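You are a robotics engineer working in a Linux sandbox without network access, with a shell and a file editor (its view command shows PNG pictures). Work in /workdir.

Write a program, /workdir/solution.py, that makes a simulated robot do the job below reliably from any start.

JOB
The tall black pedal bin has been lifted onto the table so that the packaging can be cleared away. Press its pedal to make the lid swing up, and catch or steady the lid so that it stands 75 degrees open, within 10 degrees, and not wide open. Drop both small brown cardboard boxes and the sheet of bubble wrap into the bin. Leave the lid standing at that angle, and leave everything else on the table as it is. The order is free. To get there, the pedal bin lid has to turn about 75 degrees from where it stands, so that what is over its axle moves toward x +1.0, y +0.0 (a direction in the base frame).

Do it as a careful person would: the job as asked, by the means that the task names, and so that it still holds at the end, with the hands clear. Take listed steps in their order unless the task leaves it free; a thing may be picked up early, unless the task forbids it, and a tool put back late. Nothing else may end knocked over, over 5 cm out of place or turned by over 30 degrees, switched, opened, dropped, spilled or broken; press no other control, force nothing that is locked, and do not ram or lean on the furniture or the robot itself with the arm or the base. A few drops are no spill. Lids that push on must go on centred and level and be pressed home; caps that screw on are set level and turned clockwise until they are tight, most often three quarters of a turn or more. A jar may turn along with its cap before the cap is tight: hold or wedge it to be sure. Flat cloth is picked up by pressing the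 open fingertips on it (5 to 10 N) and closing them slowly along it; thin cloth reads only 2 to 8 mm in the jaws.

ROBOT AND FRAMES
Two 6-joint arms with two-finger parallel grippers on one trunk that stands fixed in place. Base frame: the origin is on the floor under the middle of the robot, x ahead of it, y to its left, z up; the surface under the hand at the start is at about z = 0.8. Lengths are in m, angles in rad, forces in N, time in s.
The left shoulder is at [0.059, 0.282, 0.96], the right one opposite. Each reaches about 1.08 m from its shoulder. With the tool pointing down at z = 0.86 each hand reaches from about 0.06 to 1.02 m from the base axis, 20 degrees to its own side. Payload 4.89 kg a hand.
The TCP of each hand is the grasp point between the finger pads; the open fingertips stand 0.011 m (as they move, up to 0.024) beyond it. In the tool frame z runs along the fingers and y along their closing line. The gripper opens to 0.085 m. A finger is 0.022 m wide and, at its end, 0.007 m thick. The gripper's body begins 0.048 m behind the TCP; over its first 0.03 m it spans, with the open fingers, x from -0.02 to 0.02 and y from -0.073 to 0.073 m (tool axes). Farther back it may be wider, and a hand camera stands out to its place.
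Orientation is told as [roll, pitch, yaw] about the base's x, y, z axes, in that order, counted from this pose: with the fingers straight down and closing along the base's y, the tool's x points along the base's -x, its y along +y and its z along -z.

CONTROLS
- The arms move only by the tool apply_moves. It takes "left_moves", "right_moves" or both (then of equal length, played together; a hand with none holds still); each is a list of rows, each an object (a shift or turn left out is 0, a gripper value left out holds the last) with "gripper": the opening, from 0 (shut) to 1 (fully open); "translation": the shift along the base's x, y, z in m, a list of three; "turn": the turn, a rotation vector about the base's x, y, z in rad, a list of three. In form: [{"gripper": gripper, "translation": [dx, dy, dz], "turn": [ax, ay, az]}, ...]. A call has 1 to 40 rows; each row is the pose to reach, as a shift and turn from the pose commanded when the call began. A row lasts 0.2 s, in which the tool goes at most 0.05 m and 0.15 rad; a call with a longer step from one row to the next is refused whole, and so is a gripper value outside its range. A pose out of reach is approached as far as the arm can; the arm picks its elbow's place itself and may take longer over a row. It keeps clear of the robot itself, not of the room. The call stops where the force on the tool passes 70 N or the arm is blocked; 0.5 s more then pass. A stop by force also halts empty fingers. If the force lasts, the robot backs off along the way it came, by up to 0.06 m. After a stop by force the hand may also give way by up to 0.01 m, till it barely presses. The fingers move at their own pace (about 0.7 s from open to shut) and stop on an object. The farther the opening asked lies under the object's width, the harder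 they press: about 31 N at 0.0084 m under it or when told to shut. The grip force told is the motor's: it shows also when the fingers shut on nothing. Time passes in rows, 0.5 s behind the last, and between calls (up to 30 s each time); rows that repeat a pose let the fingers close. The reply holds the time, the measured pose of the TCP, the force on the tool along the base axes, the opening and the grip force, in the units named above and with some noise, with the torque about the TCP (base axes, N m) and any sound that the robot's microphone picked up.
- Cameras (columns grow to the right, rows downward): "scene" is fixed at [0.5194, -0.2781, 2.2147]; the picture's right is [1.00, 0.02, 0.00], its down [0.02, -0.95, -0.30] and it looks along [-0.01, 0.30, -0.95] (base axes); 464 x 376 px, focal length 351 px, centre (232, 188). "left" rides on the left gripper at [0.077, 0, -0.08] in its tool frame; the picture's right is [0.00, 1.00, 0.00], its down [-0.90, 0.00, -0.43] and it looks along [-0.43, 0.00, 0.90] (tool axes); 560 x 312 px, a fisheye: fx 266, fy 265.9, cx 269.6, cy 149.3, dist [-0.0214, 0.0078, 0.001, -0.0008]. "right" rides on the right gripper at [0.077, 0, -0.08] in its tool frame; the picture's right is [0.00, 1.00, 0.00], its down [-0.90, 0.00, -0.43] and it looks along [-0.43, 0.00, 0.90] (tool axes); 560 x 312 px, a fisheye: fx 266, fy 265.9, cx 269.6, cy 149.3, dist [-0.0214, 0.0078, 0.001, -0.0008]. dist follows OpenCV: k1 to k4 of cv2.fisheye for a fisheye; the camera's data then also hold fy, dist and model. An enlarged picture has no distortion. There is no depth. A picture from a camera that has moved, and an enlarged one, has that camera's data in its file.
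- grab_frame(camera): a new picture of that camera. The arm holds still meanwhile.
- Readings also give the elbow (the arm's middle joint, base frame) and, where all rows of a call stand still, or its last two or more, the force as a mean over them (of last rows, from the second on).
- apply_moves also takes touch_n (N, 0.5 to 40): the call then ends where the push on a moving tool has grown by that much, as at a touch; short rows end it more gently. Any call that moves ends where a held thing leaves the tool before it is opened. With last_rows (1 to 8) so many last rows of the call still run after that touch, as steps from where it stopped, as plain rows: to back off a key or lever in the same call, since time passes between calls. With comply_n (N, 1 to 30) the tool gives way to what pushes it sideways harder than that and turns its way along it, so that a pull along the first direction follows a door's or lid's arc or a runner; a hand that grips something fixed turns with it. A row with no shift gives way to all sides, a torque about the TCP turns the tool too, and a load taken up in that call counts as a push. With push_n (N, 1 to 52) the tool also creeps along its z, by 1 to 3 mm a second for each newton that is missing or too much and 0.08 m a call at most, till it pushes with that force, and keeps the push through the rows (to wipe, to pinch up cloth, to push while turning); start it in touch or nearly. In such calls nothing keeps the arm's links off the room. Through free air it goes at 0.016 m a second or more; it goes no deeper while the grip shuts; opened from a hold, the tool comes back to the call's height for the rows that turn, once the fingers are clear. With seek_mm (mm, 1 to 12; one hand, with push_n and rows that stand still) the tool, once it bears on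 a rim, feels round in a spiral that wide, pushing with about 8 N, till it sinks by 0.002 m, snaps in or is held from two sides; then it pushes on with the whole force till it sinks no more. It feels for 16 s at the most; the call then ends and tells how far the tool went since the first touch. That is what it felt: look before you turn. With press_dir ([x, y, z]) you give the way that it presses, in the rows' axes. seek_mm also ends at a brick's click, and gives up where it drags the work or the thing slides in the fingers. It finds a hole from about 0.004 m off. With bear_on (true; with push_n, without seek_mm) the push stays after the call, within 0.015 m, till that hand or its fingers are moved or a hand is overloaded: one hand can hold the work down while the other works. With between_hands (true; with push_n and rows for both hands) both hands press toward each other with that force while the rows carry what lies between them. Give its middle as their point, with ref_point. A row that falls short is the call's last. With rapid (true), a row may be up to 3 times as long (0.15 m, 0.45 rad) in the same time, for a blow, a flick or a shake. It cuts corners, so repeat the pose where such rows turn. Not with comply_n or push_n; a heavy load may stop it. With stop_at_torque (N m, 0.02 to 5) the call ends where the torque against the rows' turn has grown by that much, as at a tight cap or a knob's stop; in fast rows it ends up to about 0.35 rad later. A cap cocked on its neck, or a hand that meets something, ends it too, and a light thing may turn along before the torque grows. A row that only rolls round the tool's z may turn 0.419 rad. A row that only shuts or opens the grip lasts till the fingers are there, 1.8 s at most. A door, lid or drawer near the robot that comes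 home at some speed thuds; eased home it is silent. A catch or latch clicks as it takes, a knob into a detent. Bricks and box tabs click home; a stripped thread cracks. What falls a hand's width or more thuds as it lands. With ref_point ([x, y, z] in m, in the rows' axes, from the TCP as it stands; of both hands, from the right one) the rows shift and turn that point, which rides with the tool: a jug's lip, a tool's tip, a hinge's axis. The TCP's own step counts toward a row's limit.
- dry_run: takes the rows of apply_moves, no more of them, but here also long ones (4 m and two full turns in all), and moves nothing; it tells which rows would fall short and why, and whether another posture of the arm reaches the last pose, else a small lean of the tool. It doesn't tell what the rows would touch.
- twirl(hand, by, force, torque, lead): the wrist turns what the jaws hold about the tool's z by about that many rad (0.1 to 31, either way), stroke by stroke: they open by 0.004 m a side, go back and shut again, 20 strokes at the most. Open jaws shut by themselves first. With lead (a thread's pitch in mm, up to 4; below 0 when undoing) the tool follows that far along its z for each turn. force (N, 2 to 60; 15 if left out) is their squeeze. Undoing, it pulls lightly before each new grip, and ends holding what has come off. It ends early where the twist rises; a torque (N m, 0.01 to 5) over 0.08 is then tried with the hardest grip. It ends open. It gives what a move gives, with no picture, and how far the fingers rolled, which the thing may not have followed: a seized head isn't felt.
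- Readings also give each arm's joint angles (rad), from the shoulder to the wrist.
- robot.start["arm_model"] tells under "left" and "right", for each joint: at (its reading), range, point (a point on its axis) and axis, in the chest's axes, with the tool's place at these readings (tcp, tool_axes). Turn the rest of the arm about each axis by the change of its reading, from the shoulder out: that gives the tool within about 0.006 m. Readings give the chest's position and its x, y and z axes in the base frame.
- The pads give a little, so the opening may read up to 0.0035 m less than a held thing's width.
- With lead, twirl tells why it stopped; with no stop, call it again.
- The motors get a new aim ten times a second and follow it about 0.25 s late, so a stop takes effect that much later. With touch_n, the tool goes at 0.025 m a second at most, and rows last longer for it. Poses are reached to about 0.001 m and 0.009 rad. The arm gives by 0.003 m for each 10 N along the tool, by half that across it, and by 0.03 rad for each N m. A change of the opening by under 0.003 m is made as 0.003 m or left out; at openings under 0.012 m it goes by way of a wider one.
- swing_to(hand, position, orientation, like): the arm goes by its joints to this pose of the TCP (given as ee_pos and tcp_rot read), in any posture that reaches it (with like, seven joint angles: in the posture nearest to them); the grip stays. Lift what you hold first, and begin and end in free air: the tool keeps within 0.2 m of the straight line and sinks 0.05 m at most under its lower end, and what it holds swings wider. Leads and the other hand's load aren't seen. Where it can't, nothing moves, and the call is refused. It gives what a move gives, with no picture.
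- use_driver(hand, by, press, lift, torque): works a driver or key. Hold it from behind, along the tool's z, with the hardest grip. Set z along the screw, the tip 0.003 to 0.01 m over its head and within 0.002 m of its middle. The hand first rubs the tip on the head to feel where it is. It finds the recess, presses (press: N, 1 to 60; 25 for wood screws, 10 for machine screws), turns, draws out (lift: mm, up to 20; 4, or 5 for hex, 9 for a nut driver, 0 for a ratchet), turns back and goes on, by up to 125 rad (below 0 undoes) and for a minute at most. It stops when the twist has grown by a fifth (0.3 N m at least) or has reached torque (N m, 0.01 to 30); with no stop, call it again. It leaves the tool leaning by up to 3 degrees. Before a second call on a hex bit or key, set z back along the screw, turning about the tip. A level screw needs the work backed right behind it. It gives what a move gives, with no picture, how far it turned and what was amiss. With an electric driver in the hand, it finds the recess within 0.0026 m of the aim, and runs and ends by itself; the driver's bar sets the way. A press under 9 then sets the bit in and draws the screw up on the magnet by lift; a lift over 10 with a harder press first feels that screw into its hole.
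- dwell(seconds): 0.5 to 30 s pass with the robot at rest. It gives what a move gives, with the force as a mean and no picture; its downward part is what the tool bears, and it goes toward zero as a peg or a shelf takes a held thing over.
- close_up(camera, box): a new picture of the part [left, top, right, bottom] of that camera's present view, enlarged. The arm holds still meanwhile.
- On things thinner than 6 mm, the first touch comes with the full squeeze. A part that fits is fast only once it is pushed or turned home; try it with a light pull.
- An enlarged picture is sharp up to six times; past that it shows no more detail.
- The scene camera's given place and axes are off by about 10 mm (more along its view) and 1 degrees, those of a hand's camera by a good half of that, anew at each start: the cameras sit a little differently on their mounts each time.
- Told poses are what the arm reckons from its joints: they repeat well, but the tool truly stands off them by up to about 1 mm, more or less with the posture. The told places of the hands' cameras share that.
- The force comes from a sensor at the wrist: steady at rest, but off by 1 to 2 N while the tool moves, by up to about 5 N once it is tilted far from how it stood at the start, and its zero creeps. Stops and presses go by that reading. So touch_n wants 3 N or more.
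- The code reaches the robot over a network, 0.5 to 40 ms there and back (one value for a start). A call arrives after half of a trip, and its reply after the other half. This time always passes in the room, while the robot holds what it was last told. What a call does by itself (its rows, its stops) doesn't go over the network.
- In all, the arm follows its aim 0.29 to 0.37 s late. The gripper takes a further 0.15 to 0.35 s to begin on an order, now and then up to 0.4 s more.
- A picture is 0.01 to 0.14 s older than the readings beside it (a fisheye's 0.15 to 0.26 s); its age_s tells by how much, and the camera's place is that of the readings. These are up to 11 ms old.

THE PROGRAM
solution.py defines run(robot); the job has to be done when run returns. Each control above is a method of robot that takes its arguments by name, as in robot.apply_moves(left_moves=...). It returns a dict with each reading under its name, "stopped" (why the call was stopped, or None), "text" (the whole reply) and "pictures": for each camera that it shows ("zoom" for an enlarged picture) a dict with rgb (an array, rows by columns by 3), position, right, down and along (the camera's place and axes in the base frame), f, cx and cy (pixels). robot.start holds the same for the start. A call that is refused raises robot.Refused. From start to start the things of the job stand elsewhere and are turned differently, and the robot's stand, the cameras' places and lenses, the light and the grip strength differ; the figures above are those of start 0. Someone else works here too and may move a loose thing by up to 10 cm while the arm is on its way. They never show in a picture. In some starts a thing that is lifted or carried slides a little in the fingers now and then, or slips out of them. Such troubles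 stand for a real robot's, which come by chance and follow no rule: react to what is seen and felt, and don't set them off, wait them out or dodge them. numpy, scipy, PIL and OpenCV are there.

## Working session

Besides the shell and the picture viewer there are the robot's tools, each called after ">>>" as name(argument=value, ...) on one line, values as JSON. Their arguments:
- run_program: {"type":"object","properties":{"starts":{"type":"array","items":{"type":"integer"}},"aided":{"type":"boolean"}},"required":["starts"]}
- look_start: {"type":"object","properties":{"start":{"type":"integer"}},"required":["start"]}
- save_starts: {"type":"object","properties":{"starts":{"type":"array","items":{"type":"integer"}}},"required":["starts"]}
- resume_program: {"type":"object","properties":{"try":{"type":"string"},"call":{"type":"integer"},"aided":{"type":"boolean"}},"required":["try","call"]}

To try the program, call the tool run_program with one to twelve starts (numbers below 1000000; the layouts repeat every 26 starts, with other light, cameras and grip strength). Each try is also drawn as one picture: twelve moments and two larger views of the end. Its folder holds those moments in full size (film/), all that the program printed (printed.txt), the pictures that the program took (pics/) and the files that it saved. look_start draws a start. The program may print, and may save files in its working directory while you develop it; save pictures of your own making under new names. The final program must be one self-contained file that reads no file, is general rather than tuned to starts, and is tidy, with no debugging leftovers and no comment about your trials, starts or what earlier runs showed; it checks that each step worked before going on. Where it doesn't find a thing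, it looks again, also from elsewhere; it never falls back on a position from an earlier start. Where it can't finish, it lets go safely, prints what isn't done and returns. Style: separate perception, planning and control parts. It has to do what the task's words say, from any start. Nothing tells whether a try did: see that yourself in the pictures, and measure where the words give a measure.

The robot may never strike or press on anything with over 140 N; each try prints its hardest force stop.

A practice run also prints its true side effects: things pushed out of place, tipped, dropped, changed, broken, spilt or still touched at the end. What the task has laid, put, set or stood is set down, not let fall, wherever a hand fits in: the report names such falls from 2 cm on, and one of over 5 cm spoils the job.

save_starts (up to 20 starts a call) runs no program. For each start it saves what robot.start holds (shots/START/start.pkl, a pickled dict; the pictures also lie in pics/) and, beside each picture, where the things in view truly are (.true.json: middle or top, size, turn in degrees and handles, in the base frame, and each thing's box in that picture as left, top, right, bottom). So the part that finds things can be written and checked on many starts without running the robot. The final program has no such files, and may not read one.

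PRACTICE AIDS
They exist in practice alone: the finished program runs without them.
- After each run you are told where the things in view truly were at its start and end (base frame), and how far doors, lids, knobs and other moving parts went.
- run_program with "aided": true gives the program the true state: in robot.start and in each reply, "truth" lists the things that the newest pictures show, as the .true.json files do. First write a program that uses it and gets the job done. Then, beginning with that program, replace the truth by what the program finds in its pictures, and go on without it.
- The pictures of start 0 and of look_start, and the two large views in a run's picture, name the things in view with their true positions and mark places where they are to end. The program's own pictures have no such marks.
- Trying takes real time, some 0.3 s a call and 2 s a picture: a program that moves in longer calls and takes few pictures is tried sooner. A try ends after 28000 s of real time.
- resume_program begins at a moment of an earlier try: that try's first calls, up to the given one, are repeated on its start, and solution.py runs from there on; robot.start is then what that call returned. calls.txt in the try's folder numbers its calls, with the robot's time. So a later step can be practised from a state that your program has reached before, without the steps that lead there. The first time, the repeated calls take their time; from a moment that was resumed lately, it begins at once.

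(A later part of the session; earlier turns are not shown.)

```bash
cd /workdir && cat src/34_plan.py src/40_body.py
```

```text
# ======================================================================
# Planning: where and how the hands work
# ======================================================================

BLOCKED = 1000.0                  # the cost of a stroke that would touch something
ANY_TURN = (-3.6, 3.6)


@dataclass
class World:
    """What is known of the table at present."""
    pedal_bin: Bin = None
    lid_angle: float = 0.0
    boxes: tuple = ()
    wrap: Wrap = None
    clutter: Clutter = None
    first_clutter: Clutter = None

    def replace(self, thing, seen):
        """Put what was seen of a thing in its stead; None takes it off the table."""
        if isinstance(thing, Wrap):
            self.wrap = seen
        else:
            self.boxes = [box for box in [seen, *self.boxes] if box and box is not thing]

    def hide_bin(self, view):
        """Keep the search for other things off the bin and its lid."""
        for points in (self.pedal_bin.body_points(), self.pedal_bin.lid_points(self.lid_angle)):
            view.usable[silhouette(view, points)] = 0

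    def solids(self, floor=TABLE_Z, lid_angles=None, pedal=True, without=None):
        found = [floor_at(floor), MAST] + [box_solid(box) for box in self.boxes if box is not without]
        if self.pedal_bin is None:
            return found + [UNSEEN_BIN]
        for angle in [self.lid_angle] if lid_angles is None else lid_angles:
            found += lid_solids(self.pedal_bin, angle)
        return found + bin_solids(self.pedal_bin) + [pedal_solid(self.pedal_bin)] * pedal


@dataclass
class Stroke:
    """A short move with fixed tool axes through points; the first one is in free air."""
    hand: str
    axes: np.ndarray
    points: np.ndarray
    postures: np.ndarray
    cost: float


def cheapest(strokes):
    return min(filter(None, strokes), key=lambda stroke: stroke.cost, default=None)


def other_hand(hand):
    return HANDS[1 - HANDS.index(hand)]


class Planner:
    """Chooses strokes among many candidates by reach and room. It reads the arms' state but moves nothing."""

    def __init__(self, body, world):
        self.body, self.world = body, world
        self.random = np.random.default_rng(0)
        self.setbacks = dict.fromkeys(HANDS, 0)         # a hand that found no way is chosen less readily
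        self.failed_grasps = []                         # and so is a grasp like one of these

    def space(self, hand, shape, solids, other=None):
        """other: spheres of the other arm, if it is not where it is now."""
        other = other or self.body.spheres(other_hand(hand))
        return Space(self.body.arms[hand], shape, solids + [balls(other[0], other[1] + 0.015)], self.world.clutter)

    def route(self, hand, goal, load=()):
        shape = hand_shape(self.body.opening(hand), load)
        space = self.space(hand, shape, self.world.solids(CRUISE_Z))
        return find_route(space, self.body.posture(hand), goal, self.random)

    def rate(self, hand, spaces, axes, points, cost):
        """Postures and full costs of candidates that have one array of points and one space for each stage."""
        arm = self.body.arms[hand]
        postures, reached = map(np.array, zip(*(arm.inverse(stage, axes) for stage in points)))
        cost = cost + 0.05 * np.abs(postures[0] - self.body.posture(hand)).sum(1) + 1.5 * self.setbacks[hand]
        cost += (np.clip(1 - np.minimum(postures - arm.low, arm.high - postures) / 0.25, 0, 1) ** 2).sum(-1).max(0)
        cost[~reached.all(0) | (np.ptp(postures, axis=0).max(-1) > 1.2)] = np.inf
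        left = np.isfinite(cost)
        for stage, space in zip(postures, spaces if left.any() else []):
            spare, crowding = space.measure(stage[left])
            cost[left] += crowding / len(spaces) + BLOCKED * (spare.min(1) < 0) * (1 - 100 * spare.min(1))
        return postures, cost

    def search(self, hand, spaces, layout, *bounds):
        """The best free stroke that layout gives for values within these bounds, or None."""
        low, high = np.transpose(bounds)
        values = self.random.uniform(low, high, (2500, len(low)))
        for spread in (0.12, 0.07, 0.04, 0.02, None):
            axes, points, cost = layout(*values.T)
            postures, cost = self.rate(hand, spaces, axes, points, cost)
            order = np.argsort(cost)
            if spread:
                elite = values[order[:10]]
                near = np.repeat(elite, 40, axis=0) + spread * (high - low) * self.random.normal(size=(400, len(low)))
                values = np.vstack([elite, np.clip(near, low, high)])
        best = order[0]
        if cost[best] >= BLOCKED:
            return None
        return Stroke(hand, axes[best], np.array(points)[:, best], postures[:, best], cost[best])

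    def station(self, hand, position, yaw):
        """A free pose with the tool down, at or near a place given for the right hand."""
        mirror = self.body.arms[hand].mirror
        shift = np.array(list(itertools.product([0, -0.06, -0.12], [0, -0.06, 0.06], [0, 0.08])))
        axes, points = tool_axes(yaw * mirror[1]), (position + shift) * mirror
        space = self.space(hand, hand_shape(1.0), self.world.solids(CRUISE_Z))
        postures, cost = self.rate(hand, [space], axes, [points], 20 * np.linalg.norm(shift, axis=1))
        best = np.argmin(cost)
        return Stroke(hand, axes, points[[best]], postures[:, best], cost[best]) if cost[best] < BLOCKED else None

    def viewpoint(self, hand, target):
        """A pose from which the hand's camera looks down on a point of the table."""
        def layout(distance, slant, side, yaw):
            axes = tool_axes(yaw, slant, side + np.pi)
            camera = target - distance[:, None] * axes[..., 2]
            axes = axes @ rotation([0, 0.6 * CAMERA_PITCH, 0])
            hidden = self.world.pedal_bin is not None and hidden_by_bin(camera, target, self.world.pedal_bin, 0.015)
            return axes, [camera - axes @ CAMERA_IN_TOOL], slant + 2 * distance + BLOCKED * hidden

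        spaces = [self.space(hand, hand_shape(1.0), self.world.solids(CRUISE_Z + 0.08))]
        return self.search(hand, spaces, layout, (0.34, 0.55), (0, 0.75), ANY_TURN, ANY_TURN)

    def press(self, hand):
        """Shut fingers down onto the pedal: above it, just short of it, and with the pedal right down."""
        def layout(tilt, toward, yaw, aside):
            axes = tool_axes(yaw, tilt, toward)
            spot = self.world.pedal_bin.at(np.column_stack([np.full(len(aside), PEDAL_SPOT), aside]), PEDAL_Z)
            touch = spot - fingertip(axes, -UP)
            return axes, [touch + height * UP for height in (0.11, 0.008, -PEDAL_TRAVEL)], 4 * tilt ** 2 + 600 * aside ** 2

        swing = self.world.solids(lid_angles=np.radians([0, 35, 65, 85]), pedal=False)
        spaces = [self.space(hand, hand_shape(0.0), swing)] * 3
        return self.search(hand, spaces, layout, (0, 1.1), ANY_TURN, ANY_TURN, (-0.03, 0.03))

    def steady(self, hand, begin, end, other=None):
        """Shut fingers against the lid's underside, or its top if it is to come back, from one angle to another."""
        pedal_bin, push = self.world.pedal_bin, np.sign(end - begin)
        lid_axes = pedal_bin.lid_frame(end)[1]
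        facing = lid_axes @ np.diag([1, -push, -push])

        def along_arc(spot, lead):
            return [pedal_bin.on_lid(angle, spot) - lead for angle in (begin - push * 0.2, begin, end)]

        def by_tip(slant, toward, roll, bearing):
            axes = facing @ tool_axes(roll, slant, toward)
            spot = [BIN_RADIUS, 0, -0.001 if push > 0 else 0.026] + 0.095 * heading(bearing)
            return axes, along_arc(spot, fingertip(axes, push * lid_axes[:, 2])), slant ** 2 + 0.5 * bearing ** 2

        def by_flank(slant, skew, roll, bearing):
            axes = facing @ tool_axes(roll, slant, np.pi - push * bearing + skew)
            across = (push * lid_axes[:, 2] @ axes) * [1, 1, 0] / np.sin(slant)[:, None]
            lead = across * (np.abs(across) @ [0.011, 0.007, 0])[:, None] + [0, 0, 0.002]
            spot = [BIN_RADIUS, 0, -0.001 if push > 0 else 0.006] + BIN_RADIUS * heading(bearing)
            return axes, along_arc(spot, (axes @ lead[..., None])[..., 0]), slant ** 2 + 0.5 * bearing ** 2 + skew ** 2

        spaces = [self.space(hand, hand_shape(0.0), self.world.solids(CRUISE_Z, [angle]), other)
                  for angle in (begin, begin + push * 0.07, end + push * 0.07)]
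        return cheapest([self.search(hand, spaces, by_tip, (0, 1.45), ANY_TURN, ANY_TURN, (-1.5, 1.5)),
                         self.search(hand, spaces, by_flank, (1.6, 2.2), (-0.6, 0.6), ANY_TURN, (-1.5, 1.5))])

    def press_and_steady(self):
        """The best pair of strokes for the two hands; two times None if there is none."""
        pairs = []
        for hand in HANDS:
            press = self.press(hand)
            if press:
                centres, radii = self.body.arms[hand].spheres(press.postures[-1], hand_shape(0.0))
                pairs.append((press, self.steady(other_hand(hand), LID_BY_PEDAL, LID_GOAL, (centres[0], radii))))
        return min(filter(all, pairs), key=lambda pair: pair[0].cost + pair[1].cost, default=(None, None))

    def grasp(self, hand, thing):
        """Open fingers down to a thing: well above it, just above it, and at it."""
        def down_to(spot, turn, tilt, backs, cost):
            axes = tool_axes(thing.yaw + turn) @ rotation(np.outer(tilt, [0, 1, 0]))
            points = [spot - np.reshape(back, (-1, 1)) * axes[..., 2] for back in backs]
            for failed in self.failed_grasps:
                near = np.linalg.norm(points[-1] - failed.points[-1], axis=-1) < 0.03
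                cost = cost + 3 * near * (axes[..., 1] @ failed.axes[:, 1]) ** 2
            return axes, points, cost

        def on_box(face, tilt):
            backs = (0.135, 0.04, 0.013 * np.abs(np.tan(tilt)) - BOX_GRIP_DEPTH)
            return down_to(thing.middle(TABLE_Z + BOX_SIDE), np.floor(face) * np.pi / 2, tilt, backs, 6 * tilt ** 2)

        def on_wrap(turn, tilt, along, across):
            cost = 20 * tilt ** 2 + 6 * np.cos(turn) ** 2 + 1000 * along ** 2 + 1000 * across ** 2
            return down_to(thing.at(np.column_stack([along, across]), WRAP_Z + 0.022), turn, tilt, (0.19, 0.075, 0), cost)

        solids = self.world.solids(TABLE_Z - 0.03, without=thing)
        spaces = [self.space(hand, hand_shape(1.0, load), solids) for load in (thing.IN_HAND, (), ())]
        if isinstance(thing, Box):
            return self.search(hand, spaces, on_box, (0, 4), (-0.6, 0.6))
        return self.search(hand, spaces, on_wrap, ANY_TURN, (-0.35, 0.35), (-0.04, 0.04), (-0.03, 0.03))

    def drop(self, hand, thing):
        """A held thing from above the bin into its mouth; the springy wrap as deep as it will go."""
        lowest, ahead, depth_cost = (-0.055, 0.04, 25) if isinstance(thing, Wrap) else (0.01, 0.01, 5)

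        def layout(tilt, toward, flip, height, short):
            axes = tool_axes(toward + np.floor(flip) * np.pi, tilt, toward)
            aim = self.world.pedal_bin.at([0.008, 0], RIM_Z) + np.outer(height, UP) - short[:, None] * heading(toward)
            release = aim - ahead * axes[..., 2]
            above = release + np.outer(np.maximum(0.11 - height, 0.03), UP)
            return axes, [above, (above + release) / 2, release], 0.6 * tilt + depth_cost * (height - lowest) + 700 * short ** 2

        spaces = [self.space(hand, hand_shape(1.0, thing.IN_HAND), self.world.solids(CRUISE_Z))] * 3
        return self.search(hand, spaces, layout, (0, 1.4), ANY_TURN, (0, 2), (lowest, 0.07), (0, 0.04))

    def pick(self, thing):
        """The grasp of the hand that can best both take the thing and drop it, or None."""
        grasps = filter(None, (self.grasp(hand, thing) for hand in HANDS))
        pairs = [(grasp, self.drop(grasp.hand, thing)) for grasp in grasps]
        return min(filter(all, pairs), key=lambda pair: pair[0].cost + pair[1].cost, default=[None])[0]
# ======================================================================
# Control: moving the arms and taking pictures
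# ======================================================================

class Trouble(Exception):
    """A step didn't work out."""


class Body:
    """The arms' latest readings and their basic moves."""

    ROW_SHIFT, ROW_TURN, CALL_ROWS = 0.04, 0.12, 40

    def __init__(self, robot):
        self.robot, self.state = robot, dict(robot.start)
        self.arms = {hand: Arm(hand, robot.start) for hand in HANDS}

    def reading(self, hand, name):
        return np.array(self.state[f"{hand}_{name}"], float)

    def posture(self, hand):
        return self.reading(hand, "joint angles")[JOINTS]

    def pose(self, hand):
        turn = Rotation.from_euler("xyz", self.reading(hand, "tcp_rot")).as_matrix()
        return self.reading(hand, "ee_pos"), turn @ TOOL_DOWN

    def opening(self, hand):
        return np.clip(self.reading(hand, "finger_gap") / JAW_SPAN, 0, 1)

    def spheres(self, hand):
        centres, radii = self.arms[hand].spheres(self.posture(hand), hand_shape(self.opening(hand)))
        return centres[0], radii

    def holds(self, hand, thing):
        low, high = thing.GAP
        return low < self.reading(hand, "finger_gap") < high and self.reading(hand, "finger_force") > 2.5

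    def send(self, hand, rows, **options):
        """Play rows; returns why the call was stopped, or None."""
        try:
            self.state.update(self.robot.apply_moves(**{f"{hand}_moves": rows}, **options))
        except self.robot.Refused as refusal:
            raise Trouble(f"a move was refused: {refusal}") from refusal
        return self.state["stopped"]

    def grip(self, hand, opening, rows=4):
        self.send(hand, [{"gripper": opening}] * rows)

    def follow(self, hand, positions, axes, touch_n=None):
        """Go through these poses and come to rest. With touch_n, a touch ends the move and True is returned."""
        poses = list(zip(positions, axes)) + [(positions[-1], axes[-1])] * 2
        origin = self.pose(hand)
        for first in range(0, len(poses), self.CALL_ROWS):
            part = poses[first:first + self.CALL_ROWS]
            rows = [{"translation": (position - origin[0]).tolist(), "turn": rotation_vector(turned @ origin[1].T).tolist()}
                    for position, turned in part]
            stopped = self.send(hand, rows, **({"touch_n": touch_n} if touch_n else {}))
            if stopped and touch_n:
                return True
            origin = part[-1]
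            if stopped or np.linalg.norm(self.pose(hand)[0] - origin[0]) > 0.02:
                raise Trouble(stopped or f"the {hand} hand fell short")
        return False

    def straight(self, hand, position, axes=None, step=0.02, touch_n=None):
        here, facing = self.pose(hand)
        turn = np.zeros(3) if axes is None else rotation_vector(axes @ facing.T)
        count = 1 + int(max(np.linalg.norm(position - here) / step, np.linalg.norm(turn) / self.ROW_TURN))
        share = np.arange(1, count + 1)[:, None] / count
        return self.follow(hand, here + share * (position - here), rotation(share * turn) @ facing, touch_n)

    def along(self, hand, postures, pace=1.0):
        """Follow a finely sampled joint path in rows that start and end gently."""
        positions, axes = self.arms[hand].forward(postures)
        rows = np.max([np.linalg.norm(np.diff(positions, axis=0), axis=1) / self.ROW_SHIFT,
                       np.linalg.norm(rotation_vector(axes[1:] @ axes[:-1].transpose(0, 2, 1)), axis=1) / self.ROW_TURN,
                       np.abs(np.diff(postures, axis=0)).max(1) / self.ROW_TURN], axis=0)
        progress = np.r_[0, np.cumsum(rows / pace + 1e-9)]
        steps = np.r_[0.3, 0.6, np.ones(int(progress[-1])), 0.6, 0.3]
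        marks = np.cumsum(steps) / steps.sum() * progress[-1]
        chosen = np.column_stack([np.interp(marks, progress, joint) for joint in postures.T])
        self.follow(hand, *self.arms[hand].forward(chosen))

    def squeeze(self, hand):
        """Close on a box step by step, and no harder than it takes."""
        for gap in BOX_SIDE - 0.0015 - 0.0032 * np.arange(4):
            self.grip(hand, gap / JAW_SPAN)
            if self.reading(hand, "finger_force") > BOX_SQUEEZE:
                break

    def pinch(self, hand):
        """Gather up the sheet that the open fingertips touch."""
        openings = np.r_[np.ones(3), np.linspace(0.92, 0, 12), np.zeros(3)]
        self.send(hand, [{"gripper": float(opening)} for opening in openings], push_n=7)


class Eyes:
    """Turns pictures into views with the cameras' errors and colours taken out and the arms blanked."""

    def __init__(self, body):
        self.body = body
        self.mounts, self.table_colours = {}, {}
        self.first_views = {camera: self.view(camera, picture) for camera, picture in body.robot.start["pictures"].items()}
        self.learn_colours(list(self.first_views.values()))

    def view(self, camera, picture):
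        view = View(camera, picture, self.mounts.get(camera))
        view.colour = log_colour(view.rgb) - self.table_colours.get(camera, 0)
        for hand in HANDS:
            centres, radii = self.body.spheres(hand)
            view.blank(centres, radii + (0.004 if hand == camera else 0.008 if self.mounts else 0.02))
        return view

    def learn_colours(self, views):
        for camera in {view.camera for view in views}:
            self.table_colours[camera] = table_colour([view for view in views if view.camera == camera])
        for view in views:
            view.colour = log_colour(view.rgb) - self.table_colours[view.camera]

    def learn_mounts(self, views):
        self.mounts = calibrate(views)
        self.first_views["scene"].correct(self.mounts["scene"])

    def grab(self, camera):
        return self.view(camera, self.body.robot.grab_frame(camera=camera)["pictures"][camera])

    def enlarge(self, low, high):
        size = self.first_views["scene"].size
        box = np.r_[np.clip(low, 0, size - 40), np.clip(high, 40, size)].astype(int).tolist()
        return self.view("scene", self.body.robot.close_up(camera="scene", box=box)["pictures"]["zoom"])

    def overview(self):
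        """The scene camera's whole picture in four enlarged, overlapping parts."""
        size = self.first_views["scene"].size
        return [self.enlarge(size * corner, size * np.add(corner, 0.55)) for corner in itertools.product([0, 0.45], repeat=2)]

    def close_up(self, points):
        pixels = self.first_views["scene"].project(points)
        return self.enlarge(pixels.min(0) - 15, pixels.max(0) + 15)
```

```bash
cd /workdir && grep -l "left the tool" runs/*/log.txt runs/*/printed.txt runs/*/calls.txt 2>/dev/null; for f in $(grep -l "left the tool" runs/*/log.txt); do echo == $f; grep -n -E "take|squeeze|pinch|left the tool|find_things" $f | cut -c1-170; done
```

```text
runs/014_start17/log.txt
runs/014_start9/log.txt
runs/020_start17/log.txt
runs/020_start25/log.txt
runs/021_start118/log.txt
runs/022_start120/log.txt
runs/014_start17/printed.txt
runs/014_start9/printed.txt
runs/020_start17/printed.txt
runs/020_start25/printed.txt
runs/021_start118/printed.txt
runs/022_start120/printed.txt
== runs/014_start17/log.txt
3:   33 find_things Box(0.631 -0.305 52) Box(0.368 -0.145 81) Wrap(0.689 -0.069 85) true [[0.632, -0.307, 0.834], [0.37, -0.146, 0.832], [0.694, -0.069, 0.803]]
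15:  109 find_things Box(0.368 -0.145 81) Box(0.630 -0.306 52) Wrap(0.695 -0.065 90) true [[0.632, -0.307, 0.834], [0.37, -0.146, 0.832], [0.694, -0.069, 0.803]]
16:  109 take Box(0.368 -0.145 81)
26:  158 find_things Box(0.630 -0.306 52) Wrap(0.695 -0.065 90) true [[0.632, -0.307, 0.834], [0.813, 0.172, 0.856], [0.694, -0.069, 0.803]]
27:  158 take Box(0.630 -0.306 52)
34:  189 find_things Box(0.628 -0.307 52) Wrap(0.695 -0.065 90) true [[0.63, -0.308, 0.834], [0.813, 0.172, 0.856], [0.694, -0.069, 0.803]]
35:  189 take Box(0.628 -0.307 52)
42:  220 find_things Box(0.626 -0.308 51) Wrap(0.695 -0.065 90) true [[0.628, -0.308, 0.834], [0.813, 0.172, 0.856], [0.694, -0.069, 0.803]]
43:  220 take Box(0.626 -0.308 51)
51:  258    ! stopped in row 7 (right hand): the held thing left the tool; the commanded pose is now the measured one ['heard: thud']
52:  258 TROUBLE stopped in row 7 (right hand): the held thing left the tool; the commanded pose is now the measured one
56:  265 find_things Box(0.628 -0.253 23) Wrap(0.695 -0.065 90) true [[0.628, -0.25, 0.833], [0.813, 0.172, 0.856], [0.694, -0.069, 0.803]]
57:  265 take Box(0.628 -0.253 23)
69:  314 find_things Wrap(0.695 -0.065 90) true [[0.304, -0.232, 0.833], [0.813, 0.172, 0.856], [0.694, -0.069, 0.803]]
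70:  314 take Wrap(0.695 -0.065 90)
80:  373 find_things None true [[0.304, -0.232, 0.833], [0.813, 0.172, 0.856], [0.766, 0.201, 0.874]]
82:  406 find_things Box(0.305 -0.228 -12) None true [[0.304, -0.232, 0.833], [0.813, 0.172, 0.856], [0.766, 0.201, 0.874]]
84:  406 find_things None true [[0.304, -0.232, 0.833], [0.813, 0.172, 0.856], [0.766, 0.201, 0.874]]
86:  476 find_things None true [[0.304, -0.232, 0.833], [0.813, 0.172, 0.856], [0.766, 0.201, 0.874]]
88:  476 find_things None true [[0.304, -0.232, 0.833], [0.813, 0.172, 0.856], [0.766, 0.201, 0.874]]
== runs/014_start9/log.txt
3:   33 find_things Box(0.660 -0.099 21) Box(0.449 0.050 44) Wrap(0.640 0.080 85) true [[0.662, -0.098, 0.834], [0.451, 0.051, 0.832], [0.644, 0.081, 0.803]]
14:  114 find_things Box(0.660 -0.099 21) Box(0.450 0.050 44) Wrap(0.640 0.080 85) true [[0.662, -0.098, 0.834], [0.451, 0.051, 0.832], [0.644, 0.081, 0.803]]
15:  114 take Box(0.660 -0.099 21)
20:  139    ! stopped in row 4 (right hand): the held thing left the tool; the commanded pose is now the measured one []
21:  139 TROUBLE stopped in row 4 (right hand): the held thing left the tool; the commanded pose is now the measured one
25:  146 find_things Box(0.675 -0.106 22) Box(0.450 0.050 43) Wrap(0.640 0.080 85) true [[0.677, -0.105, 0.834], [0.451, 0.051, 0.832], [0.644, 0.081, 0.803]]
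26:  146 take Box(0.675 -0.106 22)
36:  205 find_things Box(0.450 0.050 43) Wrap(0.640 0.080 85) true [[0.635, 0.288, 0.857], [0.451, 0.051, 0.832], [0.644, 0.081, 0.803]]
37:  205 take Box(0.450 0.050 43)
47:  256 find_things Wrap(0.640 0.080 85) true [[0.636, 0.288, 0.857], [0.69, 0.359, 0.858], [0.644, 0.081, 0.803]]
48:  256 take Wrap(0.640 0.080 85)
58:  318 find_things None true [[0.636, 0.288, 0.857], [0.69, 0.359, 0.858], [0.616, 0.256, 0.876]]
== runs/020_start17/log.txt
3:   33 find_things Box(0.368 -0.145 81) Box(0.631 -0.306 52) Wrap(0.688 -0.068 84) true [None, None, None]
16:  114 find_things Box(0.368 -0.145 81) Box(0.630 -0.306 52) Wrap(0.695 -0.065 90) true [None, None, None]
17:  114 take Box(0.368 -0.145 81)
22:  140    squeeze 0.0667 20.1
23:  144    ! stopped in row 7 (right hand): the held thing left the tool; the commanded pose is now the measured one ['heard: thud, thud']
24:  144 TROUBLE stopped in row 7 (right hand): the held thing left the tool; the commanded pose is now the measured one
28:  149 find_things Box(0.381 -0.135 82) Box(0.630 -0.306 52) Wrap(0.695 -0.065 90) true [None, None, None]
29:  149 take Box(0.381 -0.135 82)
34:  175    squeeze 0.0673 21.8
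40:  203 find_things Box(0.630 -0.306 52) Wrap(0.695 -0.065 90) true [None, None, None]
41:  203 take Box(0.630 -0.306 52)
46:  228    squeeze 0.0657 13.2
52:  256 find_things Wrap(0.695 -0.065 90) true [None, None, None]
53:  256 take Wrap(0.695 -0.065 90)
59:  289    pinch 0.0083 41.9
64:  321 find_things None true [None, None, None]
== runs/020_start25/log.txt
3:   33 find_things Box(0.265 -0.218 29) Box(0.561 -0.176 -3) Wrap(0.642 0.031 86) true [None, None, None]
12:   83 find_things Box(0.267 -0.219 29) Box(0.562 -0.177 -3) Wrap(0.640 0.032 84) true [None, None, None]
21:  124 find_things Box(0.267 -0.219 29) Box(0.562 -0.177 -3) Wrap(0.640 0.032 84) true [None, None, None]
33:  195 find_things Box(0.267 -0.220 30) Box(0.562 -0.177 -3) Wrap(0.642 0.031 85) true [None, None, None]
34:  195 take Box(0.267 -0.220 30)
39:  219    squeeze 0.0671 11.9
42:  228    ! stopped in row 16 (right hand): the held thing left the tool; the commanded pose is now the measured one ['heard: thud']
43:  228 TROUBLE stopped in row 16 (right hand): the held thing left the tool; the commanded pose is now the measured one
47:  234 find_things Box(0.562 -0.177 -2) Box(0.390 -0.057 -2) Wrap(0.640 0.032 84) true [None, None, None]
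48:  234 take Box(0.562 -0.177 -2)
53:  262    ! stopped in row 4 (left hand): the held thing left the tool; the commanded pose is now the measured one []
54:  264    squeeze 0.0664 10.8
60:  290 find_things Box(0.390 -0.057 -2) Wrap(0.640 0.032 84) true [None, None, None]
61:  290 take Box(0.390 -0.057 -2)
66:  317    squeeze 0.0668 12.5
72:  343 find_things Wrap(0.641 0.031 84) true [None, None, None]
73:  343 take Wrap(0.641 0.031 84)
79:  375    pinch 0.0088 21.8
84:  406 find_things None true [None, None, None]
== runs/021_start118/log.txt
3:   33 find_things Box(0.581 -0.056 7) Box(0.800 -0.371 76) Wrap(0.690 -0.020 85) true [None, None, None]
14:  113 find_things Box(0.581 -0.056 7) Box(0.799 -0.371 76) Wrap(0.698 -0.017 -90) true [None, None, None]
15:  113 take Box(0.581 -0.056 7)
20:  142    squeeze 0.0672 10.8
21:  146    ! stopped in row 7 (left hand): the held thing left the tool; the commanded pose is now the measured one ['heard: thud']
22:  146 TROUBLE stopped in row 7 (left hand): the held thing left the tool; the commanded pose is now the measured one
26:  156 find_things Box(0.596 -0.140 33) Box(0.799 -0.371 76) Wrap(0.698 -0.019 87) true [None, None, None]
27:  156 take Box(0.596 -0.140 33)
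32:  186    squeeze 0.066 13.6
38:  213 find_things Box(0.799 -0.371 76) Wrap(0.698 -0.019 87) true [None, None, None]
39:  213 take Box(0.799 -0.371 76)
44:  241    squeeze 0.0655 14.5
50:  270 find_things Wrap(0.698 -0.019 87) true [None, None, None]
51:  270 take Wrap(0.698 -0.019 87)
57:  302    pinch 0.0089 23.4
62:  334 find_things None true [None, None, None]
== runs/022_start120/log.txt
3:   33 find_things Box(0.713 -0.214 62) Box(0.355 -0.030 43) Wrap(0.691 -0.020 85) true [None, None, None]
15:  109 find_things Box(0.713 -0.214 62) Box(0.356 -0.030 43) Wrap(0.696 -0.020 85) true [None, None, None]
16:  109 take Box(0.713 -0.214 62)
21:  136    squeeze 0.066 15.2
27:  162 find_things Box(0.356 -0.030 43) Wrap(0.696 -0.020 85) true [None, None, None]
28:  162 take Box(0.356 -0.030 43)
33:  185    squeeze 0.0668 15.4
36:  194    ! stopped in row 9 (left hand): the held thing left the tool; the commanded pose is now the measured one ['heard: thud, thud']
37:  194 TROUBLE stopped in row 9 (left hand): the held thing left the tool; the commanded pose is now the measured one
41:  200 find_things Box(0.364 0.060 59) Wrap(0.696 -0.020 85) true [None, None, None]
42:  200 take Box(0.364 0.060 59)
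47:  223    squeeze 0.0668 16.1
53:  249 find_things Wrap(0.696 -0.020 85) true [None, None, None]
54:  249 take Wrap(0.696 -0.020 85)
60:  279    pinch 0.0089 32.0
65:  311 find_things None true [None, None, None]
```

```bash
cd /workdir && cat > dev/t30.py <<'EOF'
import re,glob,sys,numpy as np
for f in sorted(sum((glob.glob('/workdir/runs/%s/log.txt'%g) for g in sys.argv[1:]),[])):
    known=[]; out=[]; first=True
    for l in open(f):
        for k,x,y in re.findall(r'(Box|Wrap)\(([-\d.]+) ([-\d.]+)',l):
            p=np.array([float(x),float(y)])
            d=min([np.linalg.norm(p-q) for kk,q in known if kk==k],default=0)
            if d>0.015 and not first: out.append('%s %s %.0fmm'%(l[:22].strip(),k,d*1000))
            known.append((k,p))
        if 'find_things' in l: first=False
        if 'TROUBLE' in l: out.append(l.strip()[:50])
    print(f.split('/')[-2],out)
EOF
python3 dev/t30.py '019_*' '02*'; cat src/22_find.py
```

```text
019_start11 []
019_start12 ["201 TROUBLE the box doesn't stay in place", "248 TROUBLE the box doesn't stay in place"]
019_start13 []
019_start17 ["196 TROUBLE the box doesn't stay in place", "238 TROUBLE the box doesn't stay in place", "279 TROUBLE the box doesn't stay in place", "320 TROUBLE the box doesn't stay in place", "361 TROUBLE the box doesn't stay in place", "402 TROUBLE the box doesn't stay in place", "443 TROUBLE the box doesn't stay in place", "484 TROUBLE the box doesn't stay in place", "526 TROUBLE the box doesn't stay in place", "567 TROUBLE the box doesn't stay in place", "608 TROUBLE the box doesn't stay in place", "649 TROUBLE the box doesn't stay in place", "690 TROUBLE the box doesn't stay in place", "731 TROUBLE the box doesn't stay in place", "772 TROUBLE the box doesn't stay in place", "813 TROUBLE the box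 doesn't stay in place", "855 TROUBLE the box doesn't stay in place", "897 TROUBLE the box doesn't stay in place", "938 TROUBLE the box doesn't stay in place", "981 TROUBLE the box doesn't stay in place", "1024 TROUBLE the box doesn't stay in place", "1067 TROUBLE the box doesn't stay in place", "1110 TROUBLE the box doesn't stay in place", "1153 TROUBLE the box doesn't stay in place", "1196 TROUBLE the box doesn't stay in place", "1238 TROUBLE the box doesn't stay in place", "1281 TROUBLE the box doesn't stay in place"]
019_start24 ['175 look_at Box(0.48 Box 91mm']
019_start7 ['182 look_at Box(0.74 Box 64mm']
020_start101 []
020_start106 []
020_start12 []
020_start17 ['144 TROUBLE stopped in row 7 (right hand): the hel', '144 TROUBLE the box slipped out of the fingers', '149 find_things Box( Box 16mm']
020_start25 ['73 TROUBLE the bin has been moved', '83 TROUBLE the bin has been moved', '113 TROUBLE the bin has been moved', '124 TROUBLE the bin has been moved', '228 TROUBLE stopped in row 16 (right hand): the he', '228 TROUBLE the box slipped out of the fingers', '234 find_things Box( Box 203mm']
020_start8 []
021_start105 []
021_start109 ['186 look_at Box(0.41 Box 81mm']
021_start110 []
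021_start114 []
021_start118 ['146 TROUBLE stopped in row 7 (left hand): the held', '146 TROUBLE the box slipped out of the fingers', '156 find_things Box( Box 85mm']
021_start132 ['136 look_at Box(0.51 Box 66mm']
022_start119 []
022_start120 ['194 TROUBLE stopped in row 9 (left hand): the held', '194 TROUBLE the box slipped out of the fingers', '200 find_things Box( Box 89mm']
022_start122 []
022_start123 []
022_start124 ['179 look_at Box(0.40 Box 70mm']
022_start126 []
# ======================================================================
# Perception: finding the things
# ======================================================================

BOX_QUALITY = 0.62
TUMBLED_BOX_QUALITY = 0.45        # enough where nothing stood before that could be taken for a box
LID_QUALITY = 0.36


def hull_of(view, points):
    return cv2.convexHull(view.project(points).astype(np.float32))[:, 0]


def silhouette(view, points):
    """A mask of what the convex thing with these corners covers in the view."""
    mask = np.zeros(view.usable.shape, np.uint8)
    hull = hull_of(view, points)
    if hull.min() > -1e4:
        cv2.fillConvexPoly(mask, np.rint(np.clip(hull, -2e3, 2e3)).astype(np.int32), 1)
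    return mask > 0


def across_outline(view, image, points, gap, count=96):
    """Values of an image just inside and just outside a convex thing's outline, and where both are seen."""
    hull = hull_of(view, points)
    step = np.roll(hull, -1, axis=0) - hull
    length = np.linalg.norm(step, axis=1) + 1e-6
    ends = np.cumsum(length)
    along = (np.arange(count) + 0.5) / count * ends[-1]
    edge = np.searchsorted(ends, along)
    direction = step[edge] / length[edge, None]
    spots = hull[edge] + direction * (along - ends[edge] + length[edge])[:, None]
    pixels = gap * view.focal[0] / np.linalg.norm(np.mean(points, axis=0) - view.position)
    outward = direction[:, ::-1] * [1, -1] * max(pixels, 1.2)
    both = np.stack([spots - outward, spots + outward]).astype(np.float32)
    inside, outside = cv2.remap(image, both, None, cv2.INTER_LINEAR)
    return inside, outside, cv2.remap(view.usable, both, None, cv2.INTER_NEAREST).all(0)


def refine(score, start, steps, precision=0.05):
    """Climb a score from start; steps set the scale of each parameter."""
    result = optimize.minimize(lambda u: -score(start + u * steps), np.zeros(len(steps)), method="Nelder-Mead",
                               options={"initial_simplex": np.vstack([np.zeros(len(steps)), np.eye(len(steps))]),
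                                        "xatol": precision, "fatol": 1e-3, "maxfev": 150})
    return start + result.x * steps, -result.fun


def agreed_map(views, test, points):
    """The share of the views seeing a point in which it passes a colour test (0 where none does)."""
    seen = np.array([view.sees(points) for view in views])
    passed = np.array([test(view.sample(view.colour, points)) for view in views])
    return ((passed & seen).sum(0) / np.maximum(seen.sum(0), 1)).astype(np.float32)


def edge_strength(inside, outside):
    return np.tanh(np.linalg.norm((inside - outside) * [1.0, 1.0, 0.6], axis=-1) / 0.35)


def hidden_by_bin(camera, points, pedal_bin, margin=0.0):
    """Whether the bin's body stands between a camera's place and these points."""
    ray = camera - points
    ray = ray[..., :2] * np.clip((HINGE_Z - points[..., 2:]) / np.maximum(ray[..., 2:], 1e-3), 1e-3, 1)
    offset = (pedal_bin.middle() - points)[..., :2]
    share = np.clip((offset * ray).sum(-1) / ((ray ** 2).sum(-1) + 1e-12), 0, 1)
    return np.linalg.norm(offset - share[..., None] * ray, axis=-1) < BIN_RADIUS + margin


def open_edges(near, far, half_width, gap):
    """Places just inside and just outside the three free sides of a plate that sticks out from the bin."""
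    ahead, across = np.linspace(near + 0.006, far - 0.006, 6), np.linspace(-half_width + 0.008, half_width - 0.008, 12)
    spots = np.array([(a, side * half_width) for side in (-1, 1) for a in ahead] + [(far, a) for a in across])
    outward = np.array([(0, side) for side in (-1, 1) for _ in ahead] + [(1, 0)] * len(across))
    return spots - gap * outward, spots + gap * outward


def plate_score(view, pedal_bin, plate, z, gap):
    """How well a grey plate's edges show in the view, and the share of them that the view can see."""
    inner, outer = (pedal_bin.at(places, z) for places in open_edges(*plate, gap))
    seen = view.sees(inner) & view.sees(outer)
    if z < RIM_Z:
        seen &= ~hidden_by_bin(view.position, inner, pedal_bin) & ~hidden_by_bin(view.position, outer, pedal_bin)
    inside, outside = view.sample(view.colour, inner), view.sample(view.colour, outer)
    greyness = np.clip((-0.15 - inside[:, 0]) / 0.2, 0, 1)
    return np.mean(edge_strength(inside, outside) * greyness * seen), seen.mean()


def pedal_score(view, pedal_bin, gap):
    return plate_score(view, pedal_bin, (PEDAL_NEAR, PEDAL_FAR, PEDAL_HALF_WIDTH), PEDAL_Z, gap)


def tab_score(view, pedal_bin, gap):
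    return plate_score(view, pedal_bin, (0.122, TAB_REACH, TAB_HALF_WIDTH), HINGE_Z + 0.002, gap)


def spot_score(share, cell, radius, ring):
    """Per cell of a map: its mean within a radius, less its mean in a ring further out."""
    half = int(ring[1] / cell) + 1
    distance = np.linalg.norm(np.indices((2 * half + 1,) * 2) - half, axis=0) * cell
    inner, outer = distance < radius, (distance > ring[0]) & (distance < ring[1])
    return cv2.filter2D(share, -1, (inner / inner.sum() - outer / outer.sum()).astype(np.float32))


def locate_lid(views):
    """Roughly where the shut lid is: a grey disc at the rim's height in all views. None if there is none."""
    grid = Grid(TABLE_LOW, TABLE_HIGH, 0.005)
    points = grid.points(HINGE_Z)
    grey = agreed_map([view for view in views if view.position[2] > HINGE_Z + 0.1], is_grey, points) ** 2
    score = spot_score(grey, grid.cell, BIN_RADIUS - 0.01, (BIN_RADIUS + 0.005, BIN_RADIUS + 0.035))
    best = np.unravel_index(np.argmax(score), score.shape)
    return points[best] if score[best] > 0.35 else None


def rim_score(views, place, shape, gap):
    """How well the outline of a round shape (the open rim or the shut lid) shows with its middle at this place."""
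    found = [across_outline(view, view.colour, shape + at_height(place, 0), gap) for view in views]
    return sum(np.mean(edge_strength(inside, outside) * is_grey(inside) * seen) for inside, outside, seen in found)


def fit_rim(views, place, shape):
    for gap in (0.012, 0.005, 0.002):
        place, _ = refine(lambda p: rim_score(views, p, shape, gap), place, np.full(2, gap))
    return place


def fit_bin(views, guess):
    """The bin's place from the lid's outline, and its turn from the tab and the pedal. None if unsure."""
    above = [view for view in views if view.camera == "scene" and view.sees(guess)]
    if not above:
        return None
    place = fit_rim(above, guess[:2], SHUT_LID)

    def parts(yaw, gap):
        pedal_bin = Bin(*place, yaw)
        tabs = np.sum([tab_score(view, pedal_bin, gap) for view in above], axis=0)
        pedals = np.sum([pedal_score(view, pedal_bin, gap) for view in views], axis=0)
        return tabs[0] / max(tabs[1], 0.5) + pedals[0] / max(pedals[1], 1.0)

    yaws = np.radians(np.arange(0, 360, 3))
    yaws = yaws[np.argmax([parts(yaw, 0.005) for yaw in yaws])] + np.radians(np.arange(-5, 5.1, 0.5))
    scores = ndimage.gaussian_filter1d([parts(yaw, 0.003) for yaw in yaws], 1.5)
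    return Bin(*place, yaws[np.argmax(scores)]) if scores.max() > 0.5 else None


def shifted_bin(view, pedal_bin):
    """The bin at its new place if its rim or lid shows clearly better somewhere else; otherwise None."""
    here, shapes = pedal_bin.middle()[:2], (OPEN_RIM, SHUT_LID)
    places = Grid(here - 0.12, here + 0.121, 0.01).points(0).reshape(-1, 3)[:, :2]
    rough = max(places, key=lambda place: rim_score([view], place, OPEN_RIM, 0.007))
    fits = [(fit_rim([view], rough, shape), shape) for shape in shapes]
    score, place = max((rim_score([view], place, shape, 0.003), tuple(place)) for place, shape in fits)
    gain = score - max(rim_score([view], here, shape, 0.006) for shape in shapes)
    return Bin(*place, pedal_bin.yaw) if gain > 0.1 and np.linalg.norm(place - here) > 0.02 else None


def change_map(view, earlier):
    """Per pixel, from 0 to 1, how much a fixed camera's view differs from its earlier ones."""
    points = view.on_level(np.indices(view.size).T, TABLE_Z)
    before = view.colour.copy()
    for old in earlier:
        within = old.sample(np.ones(old.usable.shape, np.float32), points) > 0.999
        before[within] = old.sample(old.colour, points)[within]
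    return edge_strength(view.colour - np.median(view.colour - before, axis=(0, 1)), before)


def fit_lid(view, shut_views, pedal_bin):
    """The lid's angle from its outline beyond the bin's mouth: 0 if it is down, None if too much is hidden.

    What the open lid covers is greyer than what lies around it, and has changed since the lid was shut."""
    view.usable[silhouette(view, pedal_bin.at(circle(BIN_RADIUS + 0.006), HINGE_Z))] = 0
    image = np.dstack([view.colour, change_map(view, shut_views)]).astype(np.float32)

    def match(angle, gap):
        inside, outside, seen = across_outline(view, image, pedal_bin.lid_points(angle), gap, 160)
        greyer = np.clip(0.4 + (outside[:, 0] - inside[:, 0]) / 0.3, 0, 1)
        fit = edge_strength(inside[:, :3], outside[:, :3]) * greyer + inside[:, 3] - outside[:, 3]
        return np.sum(fit * seen) / max(seen.sum(), 40) / 2, seen.mean()

    angles = np.radians(np.arange(30, 96, 1.0))
    scores, shares = np.transpose([match(angle, 0.004) for angle in angles])
    if scores.max() < LID_QUALITY:
        return 0.0 if shares[angles > LID_STANDS].min() > 0.4 else None
    angles = angles[np.argmax(scores)] + np.radians(np.arange(-2, 2.01, 0.1))
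    return angles[np.argmax(ndimage.gaussian_filter1d([match(angle, 0.002)[0] for angle in angles], 2))]


def fit_box(view, guess):
    """The box near guess that best fits this view, and how well (about 1 for a true box).

    A side face may look like the top or like the table, so the top's outline and the whole outline both count."""
    red, yellow, bright = np.moveaxis(view.colour, -1, 0)
    lit, shaded = np.clip((bright - red) / 1.2, 0, 1), np.clip(-red / 0.25, 0, 1) * np.clip(1 + bright / 0.5, 0, 1)
    tan = np.maximum(lit, 0.65 * shaded) * np.clip((yellow + 0.4) / 0.15, 0, 1)

    def fit(pose, gap):
        corners = Box(*pose).corners()
        found = [across_outline(view, tan, points, gap, 64) for points in (corners[4:], corners)]
        return sum(np.sum((inside - outside) * seen) / max(seen.sum(), 50) for inside, outside, seen in found) / 1.6

    def broad(pose):
        return (fit(pose, 0.004) + fit(pose, 0.012)) / 2

    starts = [np.array([guess.x, guess.y, yaw]) for yaw in np.radians(np.arange(0, 90, 10))]
    pose, _ = refine(broad, max(starts, key=broad), np.array([0.008, 0.008, 0.15]), 0.1)
    pose, _ = refine(lambda p: fit(p, 0.0012) + fit(p, 0.003), pose, np.array([0.003, 0.003, 0.04]))
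    return Box(*pose), fit(pose, 0.004)


def find_boxes(views, low, high, first_clutter):
    """The boxes that these views show within a patch of the table, the clearest first."""
    grid = Grid(low, high, 0.003)
    points = grid.points(TABLE_Z + BOX_SIDE)
    found = []
    for view in views:
        cardboard = cv2.GaussianBlur(agreed_map([view], is_cardboard, points), (0, 0), 2)
        score = spot_score(cardboard, grid.cell, 0.033, (0.04, 0.06))
        peaks = (score == ndimage.maximum_filter(score, 15)) & (score > 0.33)
        for middle in points[peaks][np.argsort(-score[peaks])[:8]]:
            if view.position[2] - middle[2] > 0.6 * np.linalg.norm(view.position - middle):
                found.append(fit_box(view, Box(*middle[:2], 0)))
    boxes = []
    for box, quality in sorted(found, key=lambda pair: -pair[1]):
        was_bare = first_clutter and first_clutter.distance(box.middle(TABLE_Z + 0.02)[None])[0] > 0.01
        enough = TUMBLED_BOX_QUALITY if was_bare else BOX_QUALITY
        if quality > enough and all(box.distance_to(other) > 0.05 for other in boxes):
            boxes.append(box)
    return boxes


def looks_like_wrap(view, points):
    """Where, over a grid of 2 mm cells, the view shows a pale glitter that lets the table's red through."""
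    level = view.sample(log_colour(view.rgb, 0.5)[..., 2], points)
    speckle = np.abs(cv2.GaussianBlur(level, (0, 0), 0.7) - cv2.GaussianBlur(level, (0, 0), 2.5))
    glitter = cv2.medianBlur(np.clip(speckle * 1000, 0, 255).astype(np.uint8), 11) / 1000
    red, yellow, bright = np.moveaxis(cv2.blur(view.sample(view.colour, points), (5, 5)), -1, 0)
    pale = (red > -0.53) & (red < -0.28) & (yellow > -0.66) & (yellow < -0.33) & (bright > 0.1) & (bright < 1.3)
    return pale & (glitter > 0.02) & view.sees(points)


def find_wrap(views, low, high):
    """The sheet as these views show it within a patch of the table, or None."""
    grid = Grid(low, high, 0.002)
    points = grid.points(WRAP_Z)
    passed, seen = sum(looks_like_wrap(view, points) for view in views), sum(view.sees(points) for view in views)
    mask = cv2.morphologyEx((passed > 0.4 * seen).astype(np.uint8), cv2.MORPH_CLOSE, np.ones((3, 3), np.uint8))
    mask = cv2.morphologyEx(mask, cv2.MORPH_OPEN, cv2.getStructuringElement(cv2.MORPH_ELLIPSE, (13, 13)))
    count, labels, stats, _ = cv2.connectedComponentsWithStats(mask)
    areas = stats[1:, cv2.CC_STAT_AREA] * grid.cell ** 2
    areas[areas > 1.6 * WRAP_AREA] = 0
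    if count < 2 or areas.max() < 0.3 * WRAP_AREA:
        return None
    cells = np.argwhere(labels == 1 + np.argmax(areas)).astype(np.float32)
    outline = grid.place(cv2.boxPoints(cv2.minAreaRect(cells)), WRAP_Z)
    width, length = sorted([outline[1] - outline[0], outline[2] - outline[1]], key=np.linalg.norm)
    if np.linalg.norm(width) < 0.05:
        return None
    return Wrap(*outline.mean(0)[:2], np.arctan2(length[1], length[0]), outline)
```

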